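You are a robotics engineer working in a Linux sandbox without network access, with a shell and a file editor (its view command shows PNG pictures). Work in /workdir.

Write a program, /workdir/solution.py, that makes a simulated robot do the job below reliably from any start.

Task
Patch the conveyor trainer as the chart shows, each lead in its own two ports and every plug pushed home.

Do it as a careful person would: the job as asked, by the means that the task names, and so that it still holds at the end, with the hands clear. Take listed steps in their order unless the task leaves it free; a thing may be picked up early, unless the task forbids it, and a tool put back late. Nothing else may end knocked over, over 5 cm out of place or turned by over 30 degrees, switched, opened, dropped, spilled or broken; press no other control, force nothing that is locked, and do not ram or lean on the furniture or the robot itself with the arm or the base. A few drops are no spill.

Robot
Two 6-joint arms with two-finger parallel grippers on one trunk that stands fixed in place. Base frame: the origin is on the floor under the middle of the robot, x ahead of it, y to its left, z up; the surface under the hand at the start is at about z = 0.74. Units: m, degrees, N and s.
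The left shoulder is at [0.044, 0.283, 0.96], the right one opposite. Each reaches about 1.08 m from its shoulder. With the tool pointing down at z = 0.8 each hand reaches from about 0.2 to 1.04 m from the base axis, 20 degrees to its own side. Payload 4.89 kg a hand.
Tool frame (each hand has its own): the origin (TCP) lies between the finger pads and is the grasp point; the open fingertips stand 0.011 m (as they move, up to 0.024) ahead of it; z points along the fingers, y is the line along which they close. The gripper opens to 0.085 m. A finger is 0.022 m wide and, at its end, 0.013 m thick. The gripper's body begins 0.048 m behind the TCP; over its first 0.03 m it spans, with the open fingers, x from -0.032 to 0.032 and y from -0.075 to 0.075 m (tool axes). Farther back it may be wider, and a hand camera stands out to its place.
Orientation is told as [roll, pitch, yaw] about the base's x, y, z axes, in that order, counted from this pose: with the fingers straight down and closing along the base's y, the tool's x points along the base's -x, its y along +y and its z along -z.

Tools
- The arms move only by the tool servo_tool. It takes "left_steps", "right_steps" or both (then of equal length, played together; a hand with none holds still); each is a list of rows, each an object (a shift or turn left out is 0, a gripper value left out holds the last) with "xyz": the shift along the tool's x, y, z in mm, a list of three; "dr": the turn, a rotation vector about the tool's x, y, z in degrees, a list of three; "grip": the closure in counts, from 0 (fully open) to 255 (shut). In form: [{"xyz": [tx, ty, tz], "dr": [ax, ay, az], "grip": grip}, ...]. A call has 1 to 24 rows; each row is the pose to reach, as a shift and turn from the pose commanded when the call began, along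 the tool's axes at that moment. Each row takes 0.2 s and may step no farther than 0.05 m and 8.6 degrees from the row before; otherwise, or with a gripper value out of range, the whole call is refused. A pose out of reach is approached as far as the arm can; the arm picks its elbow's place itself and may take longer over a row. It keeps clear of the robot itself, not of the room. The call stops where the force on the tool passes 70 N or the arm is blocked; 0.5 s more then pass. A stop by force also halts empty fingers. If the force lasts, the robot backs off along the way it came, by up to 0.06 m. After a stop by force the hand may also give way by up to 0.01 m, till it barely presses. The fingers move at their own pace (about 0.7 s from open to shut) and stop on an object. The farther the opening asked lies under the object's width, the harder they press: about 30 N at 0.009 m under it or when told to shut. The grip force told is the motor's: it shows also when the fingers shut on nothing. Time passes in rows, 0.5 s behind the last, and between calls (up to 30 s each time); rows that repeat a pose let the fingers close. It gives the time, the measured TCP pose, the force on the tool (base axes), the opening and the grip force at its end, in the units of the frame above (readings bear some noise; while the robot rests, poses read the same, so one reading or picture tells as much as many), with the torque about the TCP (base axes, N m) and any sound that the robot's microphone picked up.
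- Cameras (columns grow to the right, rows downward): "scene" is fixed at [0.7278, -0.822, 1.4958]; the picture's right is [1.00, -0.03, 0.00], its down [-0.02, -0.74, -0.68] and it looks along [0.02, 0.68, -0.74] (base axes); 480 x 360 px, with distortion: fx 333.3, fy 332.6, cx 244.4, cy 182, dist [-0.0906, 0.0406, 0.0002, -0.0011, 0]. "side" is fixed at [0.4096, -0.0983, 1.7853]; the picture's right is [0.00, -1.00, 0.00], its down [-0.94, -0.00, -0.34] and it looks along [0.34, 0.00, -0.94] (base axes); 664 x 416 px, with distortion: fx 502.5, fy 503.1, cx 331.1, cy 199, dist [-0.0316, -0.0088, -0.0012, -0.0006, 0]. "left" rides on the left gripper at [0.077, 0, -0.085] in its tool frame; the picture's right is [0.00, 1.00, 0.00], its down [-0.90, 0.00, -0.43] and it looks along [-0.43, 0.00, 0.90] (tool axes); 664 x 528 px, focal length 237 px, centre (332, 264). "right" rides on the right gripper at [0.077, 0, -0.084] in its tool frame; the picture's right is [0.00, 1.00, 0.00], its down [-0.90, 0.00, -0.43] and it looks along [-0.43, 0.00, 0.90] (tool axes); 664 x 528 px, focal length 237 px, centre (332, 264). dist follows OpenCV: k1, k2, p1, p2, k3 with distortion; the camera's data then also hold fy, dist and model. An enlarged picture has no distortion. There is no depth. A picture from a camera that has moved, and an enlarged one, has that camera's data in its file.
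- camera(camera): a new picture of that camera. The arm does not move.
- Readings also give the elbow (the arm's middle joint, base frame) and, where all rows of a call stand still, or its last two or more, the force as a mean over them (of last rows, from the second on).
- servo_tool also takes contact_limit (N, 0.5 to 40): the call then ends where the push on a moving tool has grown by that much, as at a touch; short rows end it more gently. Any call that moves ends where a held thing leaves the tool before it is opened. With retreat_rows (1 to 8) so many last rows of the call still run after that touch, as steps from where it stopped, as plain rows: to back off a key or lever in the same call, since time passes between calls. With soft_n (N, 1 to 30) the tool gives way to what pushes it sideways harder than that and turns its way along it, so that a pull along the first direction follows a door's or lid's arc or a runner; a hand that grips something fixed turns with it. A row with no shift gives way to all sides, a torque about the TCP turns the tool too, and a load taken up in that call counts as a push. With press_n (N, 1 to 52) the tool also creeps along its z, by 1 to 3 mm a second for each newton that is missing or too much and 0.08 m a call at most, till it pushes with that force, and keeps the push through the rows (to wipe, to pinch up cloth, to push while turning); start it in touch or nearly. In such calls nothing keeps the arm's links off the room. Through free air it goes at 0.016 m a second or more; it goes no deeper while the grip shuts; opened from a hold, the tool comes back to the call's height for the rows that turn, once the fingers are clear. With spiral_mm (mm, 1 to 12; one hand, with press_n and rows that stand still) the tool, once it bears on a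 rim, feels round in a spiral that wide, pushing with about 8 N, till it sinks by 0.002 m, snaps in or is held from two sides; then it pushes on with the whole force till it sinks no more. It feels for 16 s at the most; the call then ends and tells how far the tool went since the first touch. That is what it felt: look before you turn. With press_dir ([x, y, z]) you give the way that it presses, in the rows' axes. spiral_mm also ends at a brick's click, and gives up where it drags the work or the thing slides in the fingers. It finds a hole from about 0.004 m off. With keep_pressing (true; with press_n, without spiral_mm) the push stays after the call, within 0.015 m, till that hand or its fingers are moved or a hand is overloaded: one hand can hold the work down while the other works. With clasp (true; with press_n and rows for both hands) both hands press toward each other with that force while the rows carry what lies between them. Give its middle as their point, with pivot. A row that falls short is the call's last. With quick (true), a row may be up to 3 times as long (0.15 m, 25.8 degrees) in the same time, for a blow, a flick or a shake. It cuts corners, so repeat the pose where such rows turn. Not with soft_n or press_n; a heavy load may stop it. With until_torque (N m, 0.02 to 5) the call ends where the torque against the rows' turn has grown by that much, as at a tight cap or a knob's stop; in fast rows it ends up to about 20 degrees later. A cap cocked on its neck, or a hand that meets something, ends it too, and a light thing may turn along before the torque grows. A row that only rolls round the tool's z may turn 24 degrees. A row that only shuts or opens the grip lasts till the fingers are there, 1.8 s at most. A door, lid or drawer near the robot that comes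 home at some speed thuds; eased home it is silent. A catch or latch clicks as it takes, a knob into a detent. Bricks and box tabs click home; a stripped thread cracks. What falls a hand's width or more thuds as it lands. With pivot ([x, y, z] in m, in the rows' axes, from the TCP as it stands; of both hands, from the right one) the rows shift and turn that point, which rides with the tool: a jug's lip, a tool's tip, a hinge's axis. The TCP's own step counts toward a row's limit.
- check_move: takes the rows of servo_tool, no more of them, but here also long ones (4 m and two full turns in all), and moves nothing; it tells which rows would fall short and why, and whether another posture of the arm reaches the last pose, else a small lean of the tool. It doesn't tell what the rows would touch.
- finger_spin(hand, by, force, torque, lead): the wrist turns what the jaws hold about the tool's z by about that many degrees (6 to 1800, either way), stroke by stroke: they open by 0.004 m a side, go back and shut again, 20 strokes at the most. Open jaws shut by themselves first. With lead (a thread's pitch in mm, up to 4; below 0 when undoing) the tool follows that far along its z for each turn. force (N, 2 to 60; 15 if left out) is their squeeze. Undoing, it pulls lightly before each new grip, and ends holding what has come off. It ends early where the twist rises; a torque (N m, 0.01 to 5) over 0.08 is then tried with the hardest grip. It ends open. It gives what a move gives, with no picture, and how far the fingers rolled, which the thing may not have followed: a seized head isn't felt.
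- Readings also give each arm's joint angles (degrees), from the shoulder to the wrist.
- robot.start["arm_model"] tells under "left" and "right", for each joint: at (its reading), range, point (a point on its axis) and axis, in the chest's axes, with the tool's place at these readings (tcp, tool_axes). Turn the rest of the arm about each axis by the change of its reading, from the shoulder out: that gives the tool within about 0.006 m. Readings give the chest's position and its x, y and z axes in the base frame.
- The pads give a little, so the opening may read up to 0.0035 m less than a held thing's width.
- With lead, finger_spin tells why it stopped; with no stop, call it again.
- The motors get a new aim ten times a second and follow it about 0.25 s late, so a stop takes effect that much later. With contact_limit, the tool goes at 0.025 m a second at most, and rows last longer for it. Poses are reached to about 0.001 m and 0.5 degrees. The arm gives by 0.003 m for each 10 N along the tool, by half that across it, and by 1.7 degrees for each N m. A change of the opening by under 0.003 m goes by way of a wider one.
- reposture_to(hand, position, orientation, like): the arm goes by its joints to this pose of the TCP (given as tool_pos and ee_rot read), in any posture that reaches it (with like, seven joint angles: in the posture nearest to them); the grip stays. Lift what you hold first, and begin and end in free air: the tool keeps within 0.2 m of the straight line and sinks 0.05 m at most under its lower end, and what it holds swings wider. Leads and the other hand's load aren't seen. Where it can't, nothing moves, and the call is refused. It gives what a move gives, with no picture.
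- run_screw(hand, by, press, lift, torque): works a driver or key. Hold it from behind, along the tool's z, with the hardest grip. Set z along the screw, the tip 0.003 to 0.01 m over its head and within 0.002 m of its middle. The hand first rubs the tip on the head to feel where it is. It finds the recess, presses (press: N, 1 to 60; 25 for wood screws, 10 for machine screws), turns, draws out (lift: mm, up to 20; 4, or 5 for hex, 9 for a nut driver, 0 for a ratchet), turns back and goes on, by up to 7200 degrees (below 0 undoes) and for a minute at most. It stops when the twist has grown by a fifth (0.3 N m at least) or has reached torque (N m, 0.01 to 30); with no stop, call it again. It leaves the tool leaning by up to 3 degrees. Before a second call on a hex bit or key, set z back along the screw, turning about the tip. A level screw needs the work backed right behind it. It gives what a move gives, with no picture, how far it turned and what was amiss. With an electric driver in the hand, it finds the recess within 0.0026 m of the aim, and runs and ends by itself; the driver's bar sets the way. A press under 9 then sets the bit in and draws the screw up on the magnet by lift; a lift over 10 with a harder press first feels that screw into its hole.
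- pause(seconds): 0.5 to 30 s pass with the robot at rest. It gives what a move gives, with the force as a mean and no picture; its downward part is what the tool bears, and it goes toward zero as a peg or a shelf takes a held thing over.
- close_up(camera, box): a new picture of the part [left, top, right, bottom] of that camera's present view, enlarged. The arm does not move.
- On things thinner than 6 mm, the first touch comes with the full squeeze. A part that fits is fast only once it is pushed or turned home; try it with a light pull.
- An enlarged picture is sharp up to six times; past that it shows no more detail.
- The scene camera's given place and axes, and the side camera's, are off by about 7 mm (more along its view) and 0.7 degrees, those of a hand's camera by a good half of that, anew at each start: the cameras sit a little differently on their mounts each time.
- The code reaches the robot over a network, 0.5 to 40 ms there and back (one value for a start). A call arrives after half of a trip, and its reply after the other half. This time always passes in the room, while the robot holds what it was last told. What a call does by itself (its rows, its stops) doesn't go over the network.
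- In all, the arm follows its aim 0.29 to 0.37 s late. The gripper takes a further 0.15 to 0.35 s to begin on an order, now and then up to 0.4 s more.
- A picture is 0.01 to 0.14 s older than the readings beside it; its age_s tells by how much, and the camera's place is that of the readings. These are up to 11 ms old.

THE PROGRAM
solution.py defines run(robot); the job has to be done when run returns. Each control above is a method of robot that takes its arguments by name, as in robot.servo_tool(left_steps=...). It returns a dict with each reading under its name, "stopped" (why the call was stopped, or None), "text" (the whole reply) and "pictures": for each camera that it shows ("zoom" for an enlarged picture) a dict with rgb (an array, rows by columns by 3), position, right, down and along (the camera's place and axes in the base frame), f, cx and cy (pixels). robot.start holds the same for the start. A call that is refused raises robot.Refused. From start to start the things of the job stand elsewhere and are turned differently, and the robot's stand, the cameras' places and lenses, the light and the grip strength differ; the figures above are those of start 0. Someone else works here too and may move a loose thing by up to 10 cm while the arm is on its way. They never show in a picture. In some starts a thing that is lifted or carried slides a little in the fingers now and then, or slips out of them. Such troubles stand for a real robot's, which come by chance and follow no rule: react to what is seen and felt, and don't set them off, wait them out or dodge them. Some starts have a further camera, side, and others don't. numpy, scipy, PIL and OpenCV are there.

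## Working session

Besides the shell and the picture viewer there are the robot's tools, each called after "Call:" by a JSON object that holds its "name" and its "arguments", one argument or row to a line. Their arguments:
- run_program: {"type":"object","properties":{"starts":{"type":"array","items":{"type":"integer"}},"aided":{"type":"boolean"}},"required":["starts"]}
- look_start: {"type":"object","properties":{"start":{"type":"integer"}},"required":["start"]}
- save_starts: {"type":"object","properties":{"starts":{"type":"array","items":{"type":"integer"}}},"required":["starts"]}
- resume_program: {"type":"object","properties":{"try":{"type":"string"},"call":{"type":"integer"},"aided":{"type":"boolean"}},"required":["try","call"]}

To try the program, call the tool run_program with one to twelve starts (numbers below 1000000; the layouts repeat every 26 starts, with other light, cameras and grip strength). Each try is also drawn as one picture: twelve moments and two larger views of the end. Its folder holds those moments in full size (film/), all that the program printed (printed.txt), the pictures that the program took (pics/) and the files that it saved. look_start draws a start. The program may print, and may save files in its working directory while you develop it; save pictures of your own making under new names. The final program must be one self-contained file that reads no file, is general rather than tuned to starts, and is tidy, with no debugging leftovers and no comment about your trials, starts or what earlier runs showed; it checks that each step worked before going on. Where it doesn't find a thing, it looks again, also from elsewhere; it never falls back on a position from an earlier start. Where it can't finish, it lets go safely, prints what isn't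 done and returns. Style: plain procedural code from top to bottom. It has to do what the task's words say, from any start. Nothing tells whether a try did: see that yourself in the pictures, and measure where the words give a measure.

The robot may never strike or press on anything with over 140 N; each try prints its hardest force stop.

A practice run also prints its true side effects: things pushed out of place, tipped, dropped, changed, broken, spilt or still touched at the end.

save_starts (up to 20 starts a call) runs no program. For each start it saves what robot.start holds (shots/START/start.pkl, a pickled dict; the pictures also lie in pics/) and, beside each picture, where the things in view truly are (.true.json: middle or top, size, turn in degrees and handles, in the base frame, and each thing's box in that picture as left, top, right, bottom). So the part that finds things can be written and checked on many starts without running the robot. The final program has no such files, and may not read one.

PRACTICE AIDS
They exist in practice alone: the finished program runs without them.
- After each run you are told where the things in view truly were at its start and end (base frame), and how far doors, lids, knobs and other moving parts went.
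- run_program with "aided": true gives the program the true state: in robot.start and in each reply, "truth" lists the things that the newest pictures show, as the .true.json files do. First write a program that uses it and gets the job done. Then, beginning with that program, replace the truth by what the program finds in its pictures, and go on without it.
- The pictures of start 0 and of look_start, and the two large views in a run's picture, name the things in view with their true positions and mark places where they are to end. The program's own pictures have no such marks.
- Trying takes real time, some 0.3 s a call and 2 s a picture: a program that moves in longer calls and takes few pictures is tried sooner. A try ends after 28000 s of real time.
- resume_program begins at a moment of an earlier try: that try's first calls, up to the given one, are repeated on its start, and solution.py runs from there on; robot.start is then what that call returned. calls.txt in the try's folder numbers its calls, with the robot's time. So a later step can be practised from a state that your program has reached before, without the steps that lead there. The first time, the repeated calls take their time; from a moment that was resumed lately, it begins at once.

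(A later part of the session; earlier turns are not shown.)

```bash
cd /workdir && wc -l dev/*.py && sed -n 1,420p dev/core.py
```

```text
    27 dev/ana.py
    76 dev/base.py
    21 dev/boxes.py
    18 dev/cols.py
  1079 dev/core.py
   786 dev/core_v2.py
    67 dev/hooks.py
    43 dev/kin.py
    21 dev/m.py
    60 dev/ports.py
  2198 total
"""Patch the conveyor trainer: plug each lead into the two ports that the chart gives it."""
from types import SimpleNamespace

import cv2
import numpy as np
from scipy.optimize import least_squares
from scipy.spatial.transform import Rotation

UP = np.array([0.0, 0.0, 1.0])
HANDS = ("left", "right")
SIDE = {"left": 1, "right": -1}
OTHER = {"left": "right", "right": "left"}

# The arm: base, links, wrist offsets, and the wrist's centre behind the TCP.
ARM_BASE = np.array([0.06, 0.42, 0.96])
UPPER_ARM, FOREARM, WRIST_SIDE, WRIST_LINK, WRIST_BACK = 0.425, 0.392, 0.134, 0.1, 0.242

# The hand, in tool axes: fingertips, camera, and balls (x, y, z, radius) that cover the rest.
TIP_AHEAD, PAD_HALF, FINGER = 0.024, 0.011, 0.013
CAMERA_PLACE = np.array([0.077, 0.0, -0.0845])
CAMERA_AXES = np.array([[0, 1, 0], [-0.9026, 0, -0.4305], [-0.4305, 0, 0.9026]]).T
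HAND_BALLS = np.array([[x, s * y, z, r] for s in (1, -1) for x, y, z, r in (
    (0, 0.018, 0.013, 0.010), (0, 0.019, -0.006, 0.012), (0, 0.034, -0.025, 0.014),
    (0, 0.066, -0.044, 0.013), (0, 0.063, -0.065, 0.014), (0, 0.055, -0.085, 0.015),
    (0, 0.015, -0.045, 0.021), (0, 0.012, -0.078, 0.031))]
    + [[0, 0, -0.125, 0.042], [0, 0, -0.17, 0.042], [0, 0, -0.242, 0.065],
       [0.055, 0, -0.107, 0.010], [0.08, 0, -0.094, 0.018]])
OPEN, AJAR, NARROW, SHUT = 0, 178, 198, 255

# A plug, from its front face: the pin ahead of it, the body and the cable's sleeve behind it.
PIN, BODY, SLEEVE, RADIUS, CABLE = 0.0135, 0.028, 0.009, 0.006, 0.25

# The trainer, in its own axes (x to its back, y to its left, z from its top): front row first.
PORTS = np.array([[(row - 0.5) * 0.062, (2 - i) * 0.064, 0] for row in (0, 1) for i in range(5)])
PORT_RADIUS, BOX_HEIGHT = 0.009, 0.0364
BOX_BLOCKS = np.array([[[-0.074, -0.168, -0.1], [0.074, 0.168, 0]],
                       [[0.074, -0.076, -0.1], [0.108, 0.076, 0.035]],
                       [[0.15, -0.35, -0.1], [0.5, 0.35, 0.25]]])

COLOURS = ("red", "green", "blue", "yellow", "white")

S = SimpleNamespace()


class Setback(Exception):
    """A step did not work; the hands are cleared and the scene is looked at anew."""


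# ---------------------------------------------------------------- geometry

def unit(v):
    return v / np.linalg.norm(v, axis=-1, keepdims=True)


def turn(rotvec):
    return Rotation.from_rotvec(rotvec).as_matrix()


def heading(azimuth):
    return np.array([np.cos(np.radians(azimuth)), np.sin(np.radians(azimuth)), 0.0])


def azimuth_of(v):
    return np.degrees(np.arctan2(v[1], v[0])) % 360


def unwrapped(angle, near):
    return near + (angle - near + 180) % 360 - 180


def attitude(azimuth, lean):
    """Tool axes with the camera toward azimuth and the wrist leaning that way by lean degrees."""
    out, c, s = heading(azimuth), np.cos(np.radians(lean)), np.sin(np.radians(lean))
    return np.column_stack([c * out - s * UP, [out[1], -out[0], 0], -s * out - c * UP])


def slack(hand, pose):
    """How much farther the arm could stretch at this pose; below 0 where it can't take it."""
    place, azimuth, lean = pose
    x, _, z = attitude(azimuth, lean).T
    wrist = place - WRIST_BACK * z - ARM_BASE * [1, SIDE[hand], 1]
    bearing = np.arctan2(wrist[1], wrist[0]) + SIDE[hand] * np.arcsin(WRIST_SIDE / np.hypot(*wrist[:2]))
    across = np.array([-np.sin(bearing), np.cos(bearing), 0])
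    link = unit(np.cross(z, across))
    if abs(z @ across) > 0.92 or x @ link > 0.96:
        return -1.0
    span = wrist - WRIST_LINK * link + SIDE[hand] * WRIST_SIDE * across
    return UPPER_ARM + FOREARM - 0.004 - np.linalg.norm(span)


def between(a, b, step=0.04, twist=7.0):
    """Poses (place, azimuth, lean) in even steps from a to b."""
    angle = np.hypot(b[1] - a[1], b[2] - a[2])
    n = int(np.ceil(max(np.linalg.norm(b[0] - a[0]) / step, angle / twist, 1)))
    return [tuple(u + (v - u) * i / n for u, v in zip(a, b)) for i in range(1, n + 1)]


def shifted(pose, by):
    return pose[0] + by, pose[1], pose[2]


def to_box(points):
    return (points - S.box) @ S.box_axes


def port_place(port):
    return S.box + S.box_axes @ PORTS[port]


def floor_under(points):
    """The height of what lies under these points: the trainer or the table."""
    local = to_box(points)[..., :2]
    over = np.all((local > BOX_BLOCKS[0, 0, :2]) & (local < BOX_BLOCKS[0, 1, :2]), axis=-1)
    return np.where(over, S.box[2], S.table)


# ---------------------------------------------------------------- moving

def tool(hand):
    angles = Rotation.from_euler("xyz", S.reading[hand + "_ee_rot"], degrees=True).as_matrix()
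    return np.array(S.reading[hand + "_tool_pos"]), angles * [-1, 1, -1]


def where(hand):
    place, axes = tool(hand)
    azimuth = unwrapped(azimuth_of(axes[:, 1]) + 90, S.azimuth[hand])
    return place, azimuth, np.degrees(np.arctan2(-axes[:, 2] @ heading(azimuth), -axes[2, 2]))


def servo(hand, rows, **options):
    S.reading = S.robot.servo_tool(**{hand + "_steps": rows}, **options)
    return S.reading


def move(hand, *goals, step=0.04, grip=None, **options):
    """Go through the goals. Returns why the arm stopped early, or None."""
    poses = []
    for a, b in zip((where(hand),) + goals, goals):
        poses += between(a, b, step)
    for first in range(0, len(poses), 24):
        place, axes = tool(hand)
        rows = [{"xyz": (1000 * axes.T @ (p - place)).tolist(),
                 "dr": Rotation.from_matrix(axes.T @ attitude(a, t)).as_rotvec(degrees=True).tolist()}
                for p, a, t in poses[first:first + 24]]
        if grip is not None:
            rows[0]["grip"] = grip
        stopped = servo(hand, rows, **options)["stopped"]
        place, axes = tool(hand)
        S.azimuth[hand] = min(poses[first:first + 24], key=lambda pose: np.linalg.norm(pose[0] - place)
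                              + np.linalg.norm(attitude(*pose[1:]) - axes))[1]
        if stopped:
            return stopped
    return None


def travel(hand, *goals, **options):
    """A move that has to arrive."""
    stopped = move(hand, *goals, **options)
    if stopped or np.linalg.norm(where(hand)[0] - goals[-1][0]) > 0.012:
        raise Setback(f"the {hand} hand did not arrive ({stopped})")


def set_grip(hand, grip):
    return servo(hand, [{"grip": grip}])[hand + "_gripper_width"]


def rest_pose(hand):
    return np.array([0.6, SIDE[hand] * 0.52, 1.04]), 180.0, 0.0


def fly(hand, goal, grip=OPEN):
    """Take an empty hand to a pose, over the cables where the straight way isn't free."""
    start, route = where(hand), [goal]
    room = np.array([clearance(pose) for pose in between(start, goal, 0.02)])
    if room[:, 0].min() < min(room[0, 0], room[-1, 0], 0.02) - 0.002 or room[:, 1].max() > room[[0, -1], 1].max():
        route = [shifted(pose, UP * max(S.box[2] + 0.19 - pose[0][2], 0)) for pose in (start, goal)] + route
    return move(hand, *route, grip=grip)


def park(hand):
    if np.linalg.norm(where(hand)[0] - rest_pose(hand)[0]) > 0.02:
        fly(hand, rest_pose(hand))


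def viewing_pose(target, azimuth, lean, distance, above=17):
    """The pose from which the camera has the target that many degrees above its axis, clear of the fingers."""
    ray = CAMERA_AXES @ [0, -np.sin(np.radians(above)), np.cos(np.radians(above))]
    return target - attitude(azimuth, lean) @ (CAMERA_PLACE + distance * ray), azimuth, lean


# ---------------------------------------------------------------- pictures

def place_camera(view, mount=None):
    mount = S.mount[view.hand] if mount is None else mount
    view.eye = view.place + view.axes @ (CAMERA_PLACE + mount[:3])
    view.frame = view.axes @ CAMERA_AXES @ turn(mount[3:])
    return view


def project(view, points):
    local = (points - view.eye) @ view.frame
    return view.centre + view.f * local[..., :2] / np.maximum(local[..., 2:], 1e-3)


def on_level(view, pixels, z):
    rays = np.concatenate([(pixels - view.centre) / view.f, np.ones_like(pixels[..., :1])], -1) @ view.frame.T
    return view.eye + rays * ((z - view.eye[2]) / np.minimum(rays[..., 2:], -1e-3))


def look(hand, target=None, width=0.1):
    """A picture from a hand: whole, or enlarged to about that width round the target."""
    place, axes = tool(hand)
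    view = place_camera(SimpleNamespace(hand=hand, place=place, axes=axes, tints={}, **S.lens[hand]))
    if target is None:
        picture = S.robot.camera(camera=hand)["pictures"][hand]
    else:
        size = np.minimum(max(view.f * width / np.linalg.norm(target - view.eye), 88), view.size)
        corner = np.clip(project(view, target) - size / 2, 0, view.size - size)
        box = [int(v) for v in (*corner, *(corner + size))]
        picture = S.robot.close_up(camera=hand, box=box)["pictures"]["zoom"]
    view.rgb, view.f = picture["rgb"].astype(np.float32), picture["f"]
    view.centre, view.size = np.array([picture["cx"], picture["cy"]]), np.array(view.rgb.shape[1::-1])
    return view


def sample(image, pixels):
    pixels = np.clip(pixels, -9, 9999).astype(np.float32)
    return cv2.remap(image, pixels[..., 0], pixels[..., 1], cv2.INTER_LINEAR, borderMode=cv2.BORDER_REPLICATE)


def in_picture(view, pixels, margin=2):
    return np.all((pixels > margin) & (pixels < view.size - margin), axis=-1)


def grid(middle, down, right, rows, columns, pitch):
    i, j = np.mgrid[:rows, :columns]
    return middle + pitch * ((i - (rows - 1) / 2)[..., None] * down + (j - (columns - 1) / 2)[..., None] * right)


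# ---------------------------------------------------------------- the trainer

def dark_discs(view, z):
    """Places on the level z where the picture shows a dark disc of a port's size."""
    points = grid(np.array([0.85, view.eye[1], z]), heading(180), heading(270), 400, 640, 0.00125)
    grey = sample(view.rgb.mean(2), project(view, points))
    r = 0.00125 * np.hypot(*np.mgrid[-10:11, -10:11])
    disc = np.clip((r - PORT_RADIUS) / 0.00125 + 0.5, 0, 1).astype(np.float32)
    match = cv2.matchTemplate(grey, disc, cv2.TM_CCOEFF_NORMED, mask=(r < 0.0126).astype(np.float32))
    match = np.nan_to_num(match, nan=0, posinf=0, neginf=0)
    peaks = (match == cv2.dilate(match, np.ones((15, 15)))) & (match > 0.6) & (match < 1)
    return points[10:-10, 10:-10][peaks]


def find_lattice(discs):
    """The trainer's middle and axes that lay most ports on these discs, and how well."""
    best = (0, None, None)
    for yaw in np.radians(np.arange(-45, 46, 1.5)) if len(discs) else ():
        ports = PORTS @ turn(yaw * UP).T
        middles = (discs[:, None] - ports).reshape(-1, 3)
        gaps = np.linalg.norm((middles[:, None] + ports)[:, :, None] - discs, axis=-1).min(2)
        scores = np.clip(1.2 - gaps / 0.015, 0, 1).sum(1)
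        if scores.max() > best[0]:
            best = (scores.max(), middles[scores.argmax()], turn(yaw * UP))
    return best


def port_pixel(view, place):
    """The pixel of a port's middle, from a circle fitted to its rim; None where the rim doesn't show."""
    spokes = np.array([heading(a) for a in range(0, 360, 8)])
    radii = np.arange(0.005, 0.0125, 0.000125)
    for _ in range(2):
        pixels = project(view, place + spokes[:, None] * radii[:, None])
        if not in_picture(view, pixels).all():
            return None
        rise = np.diff(cv2.GaussianBlur(sample(view.rgb.mean(2), pixels), (13, 1), 2.5), axis=1)
        rim = 1000 * spokes[:, :2] * radii[rise.argmax(1), None]
        fit = least_squares(lambda v: np.linalg.norm(rim - v[:2], axis=1) - v[2], [0, 0, 1000 * PORT_RADIUS],
                            loss="cauchy", f_scale=0.3)
        place = place + np.append(fit.x[:2], 0) / 1000
    good = np.mean(np.abs(fit.fun) < 0.5) > 0.8 and abs(fit.x[2] / 1000 - PORT_RADIUS) < 0.001
    return project(view, place) if good else None


def sight_ports(view):
    """Note in the view which ports it shows, and where."""
    view.ports = {}
    discs = dark_discs(view, S.box[2])
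    expected = S.box + PORTS @ S.box_axes.T
    gaps = discs[None] - expected[:, None]
    for port, gap in enumerate(gaps if len(discs) else ()):
        nearest = np.linalg.norm(gap, axis=1).argmin()
        pixel = port_pixel(view, discs[nearest]) if np.linalg.norm(gap[nearest]) < 0.025 else None
        if pixel is not None:
            view.ports[port] = pixel
    return len(view.ports)


def adjust(views):
    """Fit the trainer's place and both cameras' mounts to the ports seen. Returns the misfit in pixels."""
    def misfit(v):
        ports = v[:3] + PORTS @ turn(v[3] * UP).T
        parts = [[(v[2] - S.table - BOX_HEIGHT) / 0.0015], v[4:16] / np.tile([0.005] * 3 + [0.012] * 3, 2)]
        pixels = []
        for view, noise in zip(views, v[16:].reshape(-1, 6)):
            moved = SimpleNamespace(**vars(view))
            moved.place, moved.axes = view.place + noise[:3], turn(noise[3:]) @ view.axes
            place_camera(moved, v[4:10] if view.hand == "left" else v[10:16])
            pixels.append((project(moved, ports[list(view.ports)]) - list(view.ports.values())).ravel() / 0.3)
            parts.append(noise / ([0.0005] * 3 + [0.0013] * 3))
        return np.concatenate(pixels + parts)

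    guess = np.zeros(16 + 6 * len(views))
    guess[:4] = *S.box, np.radians(unwrapped(azimuth_of(S.box_axes[:, 0]), 0))
    fit = least_squares(misfit, least_squares(misfit, guess).x, loss="soft_l1", f_scale=2)
    S.box, S.box_axes = fit.x[:3], turn(fit.x[3] * UP)
    S.mount = {"left": fit.x[4:10], "right": fit.x[10:16]}
    return 0.3 * np.median(np.abs(fit.fun[:2 * sum(len(view.ports) for view in views)]))


def lookout(hand, shift=(0, 0)):
    return np.array([0.70 + shift[0], SIDE[hand] * (0.22 + shift[1]), 1.0]), 180.0, 12.0


def find_trainer():
    """Find the trainer, then view it from several sides to learn its place and how the cameras sit."""
    for hand, shift in [(h, s) for s in ((0, -0.17), (-0.05, 0), (0.03, -0.3)) for h in HANDS]:
        park(OTHER[hand])
        move(hand, lookout(hand, shift))
        score, middle, axes = find_lattice(dark_discs(look(hand), S.table + BOX_HEIGHT))
        if score > 8.3:
            S.box, S.box_axes = middle, axes
            break
    else:
        raise Setback("the trainer is not to be seen")
    views = []
    for hand in (hand, OTHER[hand]):
        park(OTHER[hand])
        home = azimuth_of(ARM_BASE * [1, SIDE[hand], 1] - S.box)
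        for swing, lean in ((0, 12), (-50, 28), (0, 40), (50, 28)):
            poses = [viewing_pose(S.box, home + k * swing, lean + more, 0.26)
                     for more in (0, 6, 12) for k in (1, 0.7, 0.4)]
            for pose in [p for p in poses if slack(hand, p) > 0.002][:1]:
                move(hand, pose)
                view = look(hand, S.box, 0.46)
                if sight_ports(view) >= 5:
                    views.append(view)
        if sum(view.hand == hand for view in views) < 3:
            raise Setback(f"the {hand} camera sees too little of the trainer")
    if adjust(views) > 0.5:
        raise Setback("the views of the trainer disagree")
    S.table = S.box[2] - BOX_HEIGHT
    for hand in HANDS:
        view = place_camera(next(v for v in views if v.hand == hand))
        pixels = project(view, grid(S.box - S.box_axes @ [0.11, 0, BOX_HEIGHT], *S.box_axes.T[:2], 10, 60, 0.005))
        grey = np.median(sample(view.rgb, pixels)[in_picture(view, pixels)], axis=0)
        S.balance[hand] = (grey.mean() / grey * [0.97, 1.02, 1.01]).astype(np.float32)


# ---------------------------------------------------------------- the plugs

def outline_table():
    """Points of a plug's outline in mm: behind the face, sideways, toward the rim; then their outward normals."""
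    coloured, metal = [], []
    for s in (1, -1):
        coloured += [(t, s * 6.2, 0, s, 0) for t in np.linspace(1.5, 25, 8)]
        coloured += [(0, s * k, np.sqrt(38 - k * k), 0, 1) for k in (2.6, 3.2, 3.8, 4.4)]
        coloured += [(27.9, s * 5.1, -3, 0, -1)]
        coloured += [(t, s * k, 0, s, 0) for t, k in ((31, 3.7), (35, 3.3), (39, 2), (42, 2))]
        metal += [(-t, s * 1.8, 0, s, 0) for t in np.linspace(2, 11, 6)] + [(-13.4, s * 0.4, 0, 0, 1)]
    return [np.array(rows) * [0.001, 0.001, 0.001, 1, 1] for rows in (coloured, coloured + metal)]


COLOURED_OUTLINE, WHOLE_OUTLINE = outline_table()


def tint(view, colour, blur=0.0):
    """A map of how much each pixel has of a lead's colour, about 1 more on the lead than beside it."""
    if (colour, 0.0) not in view.tints:
        r, g, b = np.moveaxis(view.rgb * S.balance[view.hand], 2, 0)
        light = (r + g + b + 60) / 3
        if colour == "white":
            value = np.log(np.minimum(np.minimum(r, g), b) + 20) / 0.3
        else:
            lead, start, full = {"red": (r - np.maximum(g, b), 0.1, 0.8),
                                 "green": (np.minimum(g - r, 1.6 * (g - b)), 0.1, 0.5),
                                 "blue": (b - np.maximum(r, g), 0.1, 0.45),
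                                 "yellow": (np.minimum(r, g) - b, 0.3, 0.75)}[colour]
            value = np.clip((lead / light - start) / (full - start), 0, 1)
        view.tints[colour, 0.0] = value.astype(np.float32)
    if (colour, blur) not in view.tints:
        view.tints[colour, blur] = cv2.GaussianBlur(view.tints[colour, 0.0], (0, 0), blur)
    return view.tints[colour, blur]


def outline(view, faces, axes, table):
    """Outline points and normals in space for plugs with these front faces and pin directions."""
    sight = unit(faces - BODY / 2 * axes - view.eye)
    side = unit(np.cross(axes, sight))
    ahead, rim = np.cross(sight, side), np.cross(side, axes)
    rim = rim * np.sign(np.sum(rim * ahead, -1, keepdims=True))
    points = faces[:, None] + table[:, :3] @ np.stack([-axes, side, rim], axis=1)
    return points, table[:, 3:] @ np.stack([side, ahead], axis=1)


def colour_steps(view, colour, points, normals, reach):
    """How far each outline point has the lead's colour just inside it and not just outside."""
    blur = round(0.6 * reach * view.f / np.linalg.norm(points[0, 0] - view.eye)) or 0.5
    image = tint(view, colour, float(blur))
    inner, outer = project(view, points - reach * normals), project(view, points + reach * normals)
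    return np.tanh(1.5 * (sample(image, inner) - sample(image, outer))) * in_picture(view, outer)


def edge_steps(view, points, normals, reach):
    """How far each outline point lies on an edge, of any colours, that runs the outline's way."""
    size = reach * view.f / np.linalg.norm(points[0, 0] - view.eye)
    blur = max(round(0.5 * size), 1)
    if ("log", blur) not in view.tints:
        view.tints["log", blur] = cv2.GaussianBlur(np.log(view.rgb + 25), (0, 0), blur)
    pixels = project(view, points)
    across = size * unit(project(view, points + reach * normals) - pixels)
```

```bash
cd /workdir && sed -n 420,800p dev/core.py
```

```text
    across = size * unit(project(view, points + reach * normals) - pixels)
    image = view.tints["log", blur]
    over, along = (np.linalg.norm(sample(image, pixels + d) - sample(image, pixels - d), axis=-1)
                   for d in (across, across[..., ::-1] * [1, -1]))
    return (over - along) / (over + along + 0.12)


def plug_match(view, colour, faces, axes, reach):
    return colour_steps(view, colour, *outline(view, faces, axes, COLOURED_OUTLINE), reach).mean(1)


def climb(score, start, spread, reaches, count=240):
    """Cross-entropy search for the parameters with the best score, from coarse outlines to fine ones."""
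    mean, cover = np.array(start, float), np.diag(np.square(spread))
    for reach in reaches:
        for _ in range(5):
            tries = S.random.multivariate_normal(mean, cover, count)
            best = tries[np.argsort(-score(tries, reach))[:count // 10]]
            cover = 0.3 * cover + 0.7 * (best - mean).T @ (best - mean) / len(best)
            mean = best.mean(0)
    return mean, float(score(mean[None], reaches[-1])[0])


def fit_view(view, colour, plug, place_spread, angle_spread, reaches):
    """The pose near plug's that fits one view best."""
    sight = unit(middle(plug) - view.eye)
    side = unit(np.cross(plug.axis, sight))
    shifts, leans = np.array([side, np.cross(sight, side), sight]), np.array([side, np.cross(side, plug.axis)])
    spread = np.array([place_spread] * 3 + [angle_spread] * 2)

    def poses(v):
        axes = unit(plug.axis + v[:, 3:] @ leans)
        return middle(plug) + v[:, :3] @ shifts + BODY / 2 * axes, axes

    def score(v, reach):
        return plug_match(view, colour, *poses(v), reach) - 0.005 * np.sum((v / spread) ** 2, axis=1)

    faces, axes = poses(climb(score, np.zeros(5), spread, reaches)[0][None])
    return SimpleNamespace(face=faces[0], axis=axes[0], view=view,
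                           score=plug_match(view, colour, faces, axes, max(reaches[-1], 0.001))[0])


def underside(plug):
    """The lowest of the points on which a plug can rest."""
    ends = plug.face + np.outer([PIN, 0, -BODY], plug.axis)
    ends[:, 2] -= np.array([0.001, RADIUS, RADIUS]) * np.hypot(*plug.axis[:2])
    return ends[ends[:, 2].argmin()]


def triangulate(fits, errors):
    """The pose that agrees best with the fits of several views, each aimed with that error."""
    weights, planes = [], np.zeros((3, 3))
    for fit, error in zip(fits, errors):
        ray = middle(fit) - fit.view.eye
        along = np.outer(unit(ray), unit(ray))
        weights.append((np.eye(3) - along) / error ** 2 + along / (0.04 ** 2 * ray @ ray))
        side = unit(np.cross(fit.axis, ray))
        planes += np.outer(side, side) / 0.01 ** 2 + (np.eye(3) - np.outer(fit.axis, fit.axis)) / 0.2 ** 2
    axis = np.linalg.eigh(planes)[1][:, 0]
    plug = SimpleNamespace(axis=axis * np.sign(axis @ fits[-1].axis), fits=fits)
    weight, pull = sum(weights), sum(w @ middle(fit) for w, fit in zip(weights, fits))
    plug.face = np.linalg.solve(weight, pull) + BODY / 2 * plug.axis
    misses = [np.linalg.norm(np.cross(middle(plug) - fit.view.eye, unit(middle(fit) - fit.view.eye))) for fit in fits]
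    gap = underside(plug)[2] - floor_under(underside(plug))
    if gap < 0.0035:
        rest = np.outer(UP, UP) / 0.0004 ** 2
        plug.face = np.linalg.solve(weight + rest, pull + rest @ (middle(plug) - gap * UP)) + BODY / 2 * plug.axis
    plug.score = min(fit.score for fit in fits) * (max(misses) < 0.006)
    return plug


def middle(plug):
    return plug.face - BODY / 2 * plug.axis


def standing(port, height=0.0):
    return SimpleNamespace(face=port_place(port) + height * UP, axis=-UP)


def spot_plugs(view, colour):
    """Rough poses of the plugs of a colour that lie loose in a wide view, best first."""
    size = view.f * RADIUS / (view.eye[2] - S.table)
    blobs = tint(view, colour, round(0.6 * size, 1)) - tint(view, colour, round(2 * size, 1))
    rows, columns = np.nonzero((blobs == cv2.dilate(blobs, np.ones((5, 5)))) & (blobs > 0.15))
    pixels = np.column_stack([columns, rows]).astype(float)
    for port in S.seated:
        stem = project(view, port_place(port) + np.outer(np.linspace(0, BODY + SLEEVE, 6), UP))
        pixels = pixels[np.linalg.norm(pixels[:, None] - stem, axis=2).min(1) > 1.5 * size]
    high = on_level(view, pixels, S.box[2] + RADIUS)
    seeds = np.where(floor_under(high)[:, None] > S.table, high, on_level(view, pixels, S.table + RADIUS))
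    local = to_box(seeds)
    seeds = seeds[(local[:, 0] > -0.33) & (local[:, 0] < 0.15) & (np.abs(local[:, 1]) < 0.7)]
    if not len(seeds):
        return []
    axes = np.array([heading(a) for a in range(0, 360, 15) for _ in range(3)])
    faces = seeds[:, None] + np.tile([0.007, 0.014, 0.021], 24)[:, None] * axes
    scores = np.array([plug_match(view, colour, f, axes, 0.003) for f in faces])
    found = []
    for i in np.argsort(-scores.max(1))[:12]:
        plug = SimpleNamespace(face=faces[i, scores[i].argmax()], axis=axes[scores[i].argmax()])
        if scores[i].max() > 0.25 and all(np.linalg.norm(middle(plug) - middle(p)) > 0.012 for p in found):
            found.append(fit_view(view, colour, plug, 0.003, 0.12, (0.0025, 0.0015)))
    return sorted(found, key=lambda plug: -plug.score)


def survey(colour, again):
    """Rough poses of a lead's loose plugs, from a wide view of each hand; from other places when asked again."""
    S.survey, found = [], []
    for hand in HANDS:
        fly(hand, lookout(hand, [(0, 0), (0.06, -0.06), (-0.04, 0.14)][again % 3]))
        S.survey.append(look(hand))
        found += spot_plugs(S.survey[-1], colour)
    tied = [port_place(port) for port in S.chart[colour] if port in S.seated]
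    plugs = []
    for plug in sorted(found, key=lambda plug: -plug.score):
        if (plug.score > 0.4 and all(np.linalg.norm(middle(plug) - middle(p)) > 0.025 for p in plugs)
                and all(np.linalg.norm(middle(plug) - place) < CABLE + 0.04 for place in tied)):
            plug.fits = [plug]
            plugs.append(plug)
    return plugs


def covered(views, points, but):
    """How far leads of other colours than that one lie at each of these points, from 0 to 1."""
    total, count = 0, 0
    for view in views:
        if ("others", but) not in view.tints:
            size = int(0.02 * view.f / np.linalg.norm(points.mean((0, 1)) - view.eye)) | 1
            maps = [cv2.morphologyEx(tint(view, c, 0.5), cv2.MORPH_TOPHAT, np.ones((size, size)))
                    for c in COLOURS if c != but]
            view.tints["others", but] = np.clip(4 * np.max(maps, axis=0) - 1.4, 0, 1)
        pixels = project(view, points)
        total = total + sample(view.tints["others", but], pixels) * in_picture(view, pixels)
        count = count + in_picture(view, pixels)
    return total / np.maximum(count, 1)


def in_sight(eye, target):
    """Whether the trainer stays out of the line of sight."""
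    line = to_box(target + np.linspace(0.03, 1, 60)[:, None] * (eye - target) - RADIUS / 2 * UP)
    return not any(np.all((line > low) & (line < high), axis=1).any() for low, high in BOX_BLOCKS)


def eye_at(pose):
    return pose[0] + attitude(*pose[1:]) @ CAMERA_PLACE


def is_free(hand, pose):
    hard, soft = clearance(pose)
    return slack(hand, pose) > 0.004 and hard > 0.02 and soft == 0


def measure_plug(hand, colour, plug):
    """The pose of a loose plug from two enlarged views that stand well apart."""
    target, fits = middle(plug), []
    poses = [viewing_pose(target, azimuth, lean, distance) for azimuth in range(90, 271, 20)
             for lean, distance in ((-8, 0.29), (14, 0.27), (33, 0.27), (20, 0.36))]
    poses = [pose for pose in poses if is_free(hand, pose) and in_sight(eye_at(pose), target)]
    normals = [np.cross(plug.axis, eye_at(pose) - target) / np.linalg.norm(eye_at(pose) - target) ** 1.3
               for pose in poses]
    pairs = [(np.linalg.norm(np.cross(normals[i], normals[j])) - abs(poses[i][1] - poses[j][1]) / 2000
              + S.random.uniform(0, 0.03), i, j) for i in range(len(poses)) for j in range(i)]
    if not pairs:
        raise Setback(f"the {colour} plug is out of sight")
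    for i in sorted(max(pairs)[1:], key=lambda i: abs(poses[i][1] - where(hand)[1])):
        fly(hand, poses[i])
        fits.append(fit_view(look(hand, target, 0.13), colour, plug, 0.007, 0.25, (0.005, 0.003, 0.0015, 0.0007)))
        if fits[-1].score < 0.45:
            return fits[-1]
    return triangulate(fits, [0.001, 0.001])


def align(view, port):
    """Shift the view's eye till the port lies where the picture shows it. Returns the shift."""
    place = port_place(port)
    sight = unit(place - view.eye)
    side = unit(np.cross(sight, UP))
    shifts = np.array([side, np.cross(side, sight)])
    spokes = np.array([heading(a) for a in range(0, 360, 8)])
    normals = unit(np.cross(sight, np.cross(UP, spokes)))
    grey = cv2.GaussianBlur(np.log(view.rgb.max(2) + 25), (0, 0), 1.5)

    def score(v, reach):
        rim = (place + v @ shifts)[:, None] + PORT_RADIUS * spokes
        outer, inner = (sample(grey, project(view, rim + k * reach * normals)) for k in (1, -1))
        return np.tanh((outer - inner) / 0.3).mean(1)

    shift, view.port_match = climb(score, np.zeros(2), [0.002, 0.002], (0.0012, 0.0005))
    shift = -shift @ shifts if view.port_match > 0.45 and np.linalg.norm(shift) < 0.006 else np.zeros(3)
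    view.eye = view.eye + shift
    return shift


def outline_steps(view, colour, points, normals, reach):
    """The evidence for each point of the whole outline, from edges and from the colour."""
    steps = edge_steps(view, points, normals, reach) - 0.2
    if colour != "white":
        n = len(COLOURED_OUTLINE)
        steps[:, :n] += 0.5 * colour_steps(view, colour, points[:, :n], normals[:, :n], reach) - 0.15
    return steps


def fit_held(view, colour, place, axes, guess):
    """The pose of the plug between the pads, in tool axes, from a view of its side."""
    eye = (view.eye - place) @ axes

    def poses(v):
        angles = np.radians(grasp_angle(guess)) + v[:, 2]
        pins = np.column_stack([np.sin(angles), 0 * angles, np.cos(angles)])
        return middle(guess) + v[:, :2] @ [[1, 0, 0], [0, 0, 1]] + BODY / 2 * pins, pins

    def score(v, reach):
        faces, pins = poses(v)
        points, normals = outline(view, place + faces @ axes.T, pins @ axes.T, WHOLE_OUTLINE)
        local, seen = (points - place) @ axes, 1
        for depth in (RADIUS, RADIUS + FINGER):
            crossing = local + (eye - local) * np.maximum(depth - local[..., 1:2] * np.sign(eye[1]), 0) / abs(eye[1])
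            outside = np.maximum(np.abs(crossing[..., 0]) - PAD_HALF, crossing[..., 2] - TIP_AHEAD)
            seen = seen * np.clip(outside / 0.001 - 0.3, 0, 1)
        return np.mean(outline_steps(view, colour, points, normals, reach) * seen, axis=1)

    spread = np.array([0.004, 0.004, 0.18])
    tries = S.random.normal(size=(5000, 3)) * spread
    starts = [np.zeros(3)]
    for start in tries[np.argsort(-score(tries, 0.001))[:60]]:
        if len(starts) < 6 and all(np.linalg.norm((start - other) / spread) > 0.6 for other in starts):
            starts.append(start)
    fits = [climb(score, start, spread / 4, (0.0008, 0.0004), 120) for start in starts]
    best, match = max(fits, key=lambda fit: fit[1] - 0.003 * np.sum((fit[0] / spread) ** 2))
    faces, pins = poses(best[None])
    return SimpleNamespace(face=faces[0], axis=pins[0], score=match)


def standing_height(view, colour, port):
    """How far a plug of that colour stands proud of the port; None where the view shows no such plug."""
    align(view, port)
    sight = unit(port_place(port) - view.eye)
    side = unit(np.cross(sight, UP))

    def score(v, reach):
        axes = unit(-UP + v[:, 2:] * side)
        faces = port_place(port) + v[:, :1] * side + v[:, 1:2] * UP
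        points, normals = outline(view, faces, axes, COLOURED_OUTLINE)
        return outline_steps(view, colour, points, normals, reach).mean(1)

    fits = [climb(score, [0, h, 0], [0.0007, 0.0015, 0.02], (0.0008, 0.0004), 100) for h in (0, 0.004, 0.008)]
    best, view.match = max(fits, key=lambda fit: fit[1])
    return best[1] if view.match > 0.15 and abs(best[0]) < 0.003 else None


# ---------------------------------------------------------------- planning

def loop_points(a, b):
    """Where a cable stands between two ports."""
    a, b = port_place(a), port_place(b)
    rise = np.sqrt(CABLE ** 2 - np.linalg.norm(b - a) ** 2) / 2.4
    t = np.linspace(0, np.pi, 17)[:, None]
    return a + (b - a) * (1 - np.cos(t)) / 2 + UP * (BODY + SLEEVE + rise * np.sin(t))


def clearance(pose, but=None):
    """The hand's least distance from solid things, and how deep it stands among the patched cables."""
    if S.box is None:
        return 1.0, 0.0
    centres, radii = pose[0] + HAND_BALLS[:, :3] @ attitude(*pose[1:]).T, HAND_BALLS[:, 3]
    local, hard, soft = to_box(centres), [], 0.0
    for low, high in BOX_BLOCKS:
        hard.append(np.linalg.norm(local - np.clip(local, low, high), axis=1) - radii)
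    hard.append(np.where(HAND_BALLS[:, 2] < 0, centres[:, 2] - radii - S.table, 1))
    for port in S.seated.keys() - {but}:
        stem = np.clip(local, PORTS[port], PORTS[port] + UP * (BODY + SLEEVE))
        hard.append(np.linalg.norm(local - stem, axis=1) - radii - RADIUS)
    for ports in S.chart.values():
        if but not in ports and all(port in S.seated for port in ports):
            gaps = np.linalg.norm(centres[:, None] - loop_points(*ports), axis=2) - radii[:, None]
            soft += np.maximum(0.015 - gaps.min(0), 0).sum()
    return np.min(hard), soft


def grasp_pose(plug, angle, azimuth):
    """The pose that takes a plug by the fingertips, the tool's z at that angle to its pin."""
    lean = angle - 90 + np.degrees(np.arctan2(-plug.axis[2], plug.axis @ heading(azimuth)))
    axes = attitude(azimuth, lean)
    across = unit(np.cross(axes[:, 1], plug.axis))
    corner = plug.face - (0.0045 + 2 * PAD_HALF * np.sin(np.radians(angle))) * plug.axis - 0.009 * across
    tips = corner + np.outer([0, 2 * PAD_HALF], axes[:, 0])
    corner = corner + across * max(floor_under(middle(plug)) - tips[:, 2].min(), 0) / max(across[2], 0.5)
    return corner - axes @ [-PAD_HALF, 0, TIP_AHEAD], azimuth, lean


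def in_tool(plug, place, axes):
    return SimpleNamespace(face=(plug.face - place) @ axes * [1, 0, 1], axis=unit(plug.axis @ axes * [1, 0, 1]))


def grasp_angle(held):
    return np.degrees(np.arctan2(held.axis[0], held.axis[2]))


def holding_pose(held, tip, azimuth, tilt=0):
    """The pose that has the held plug's tip at that place, its pin turned by tilt from straight down."""
    lean = grasp_angle(held) - tilt
    return tip - attitude(azimuth, lean) @ (held.face + PIN * held.axis), azimuth, lean


def plan_insertion(hand, held, port):
    """The cost and azimuth of the best way to lean the hand at a port."""
    options = [(np.inf, None)]
    easy = 180 - SIDE[hand] * (60 if port >= 5 else 10)
    for azimuth in np.arange(95.0, 266.0, 10):
        home = holding_pose(held, port_place(port) - PIN * UP, azimuth)
        room = min(slack(hand, home), slack(hand, shifted(home, 0.05 * UP)))
        if room > 0:
            hard, soft = clearance(home, port)
            if hard > 0.002:
                options.append((3 * soft + 10 * max(0.025 - room, 0) + abs(azimuth - easy) / 400, azimuth))
    return min(options, key=lambda option: option[0])


def usual_hold(port, angle=40):
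    place, azimuth, lean = grasp_pose(standing(port), angle, 180)
    return in_tool(standing(port), place, attitude(azimuth, lean))


def best_hand(port):
    """The cost, azimuth and hand of the best way to a port."""
    return min((plan_insertion(hand, usual_hold(port), port) + (hand,) for hand in HANDS), key=lambda way: way[0])


def crowding(views, colour, plug):
    """How much other leads lie where the fingers have to go beside a plug."""
    ahead = heading(azimuth_of(plug.axis))
    centre = middle(plug) - 0.005 * ahead
    centre[2] = floor_under(centre) + 0.004
    cover = covered(views, grid(centre, ahead, np.cross(UP, ahead), 18, 50, 0.001), colour)
    return min(cover.sum() / 60, 1.5)


def plan_grasp(colour, plug, port):
    """The cheapest way to take a plug, for the port or only to lay it down better; None where there is none."""
    options, azimuth = [], azimuth_of(plug.axis)
    detour = min(best_hand(port)[0], 1) + 0.4
    burden = (crowding([fit.view for fit in plug.fits], colour, plug)
              + 0.4 * sum(np.linalg.norm(middle(plug) - place) < 0.015 for place in S.failures))
    for hand in HANDS:
        for angle in (35, 40, 45, 50, 55, 60, 70, 80, 90):
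            pose = grasp_pose(plug, angle, azimuth)
            room = min(slack(hand, pose), slack(hand, shifted(pose, 0.1 * UP)))
            hard, soft = clearance(pose)
            if room > 0 and hard > 0.003:
                cost = (burden + 3 * soft + 10 * max(0.025 - room, 0) + 15 * max(0.012 - hard, 0)
                        + abs(angle - (40 if port >= 5 else 48)) / 150)
                held = in_tool(plug, pose[0], attitude(*pose[1:]))
                onward = plan_insertion(hand, held, port)[0] if angle <= 60 else np.inf
                options.append(SimpleNamespace(cost=cost + min(onward, detour), direct=onward < detour,
                                               hand=hand, angle=angle, azimuth=azimuth, plug=plug))
    return min(options, key=lambda option: option.cost, default=None)


def choose_grasp(colour, port, again):
    """Find and measure the lead's loose plugs, the most promising first. Returns the plan for the best."""
    loose = sum(p not in S.seated for p in S.chart[colour])
    leads, plans, real = [], [], 0
    for plug in survey(colour, again)[:5]:
        plan = plan_grasp(colour, plug, port)
        hand = plan.hand if plan else max(HANDS, key=lambda h: SIDE[h] * plug.face[1])
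        leads.append((min(plan.cost if plan else 9, 1) + 5 * max(0.75 - plug.score, 0), hand, plug))
    for promise, hand, rough in sorted(leads, key=lambda lead: lead[0]):
        if real == loose or any(plan.cost < promise + 0.3 for plan in plans):
            break
        park(OTHER[hand])
        plug = measure_plug(hand, colour, rough)
        if plug.score > 0.5:
            real += 1
            plans += [plan for plan in [plan_grasp(colour, plug, port)] if plan]
    return min(plans, key=lambda plan: plan.cost, default=None)


def landing_place(colour, port, bearing):
    """A free spot in front of the trainer for the other end of a lead that goes to this port."""
    def cost(b):
        spot = port_place(port) + 0.19 * heading(b)
```

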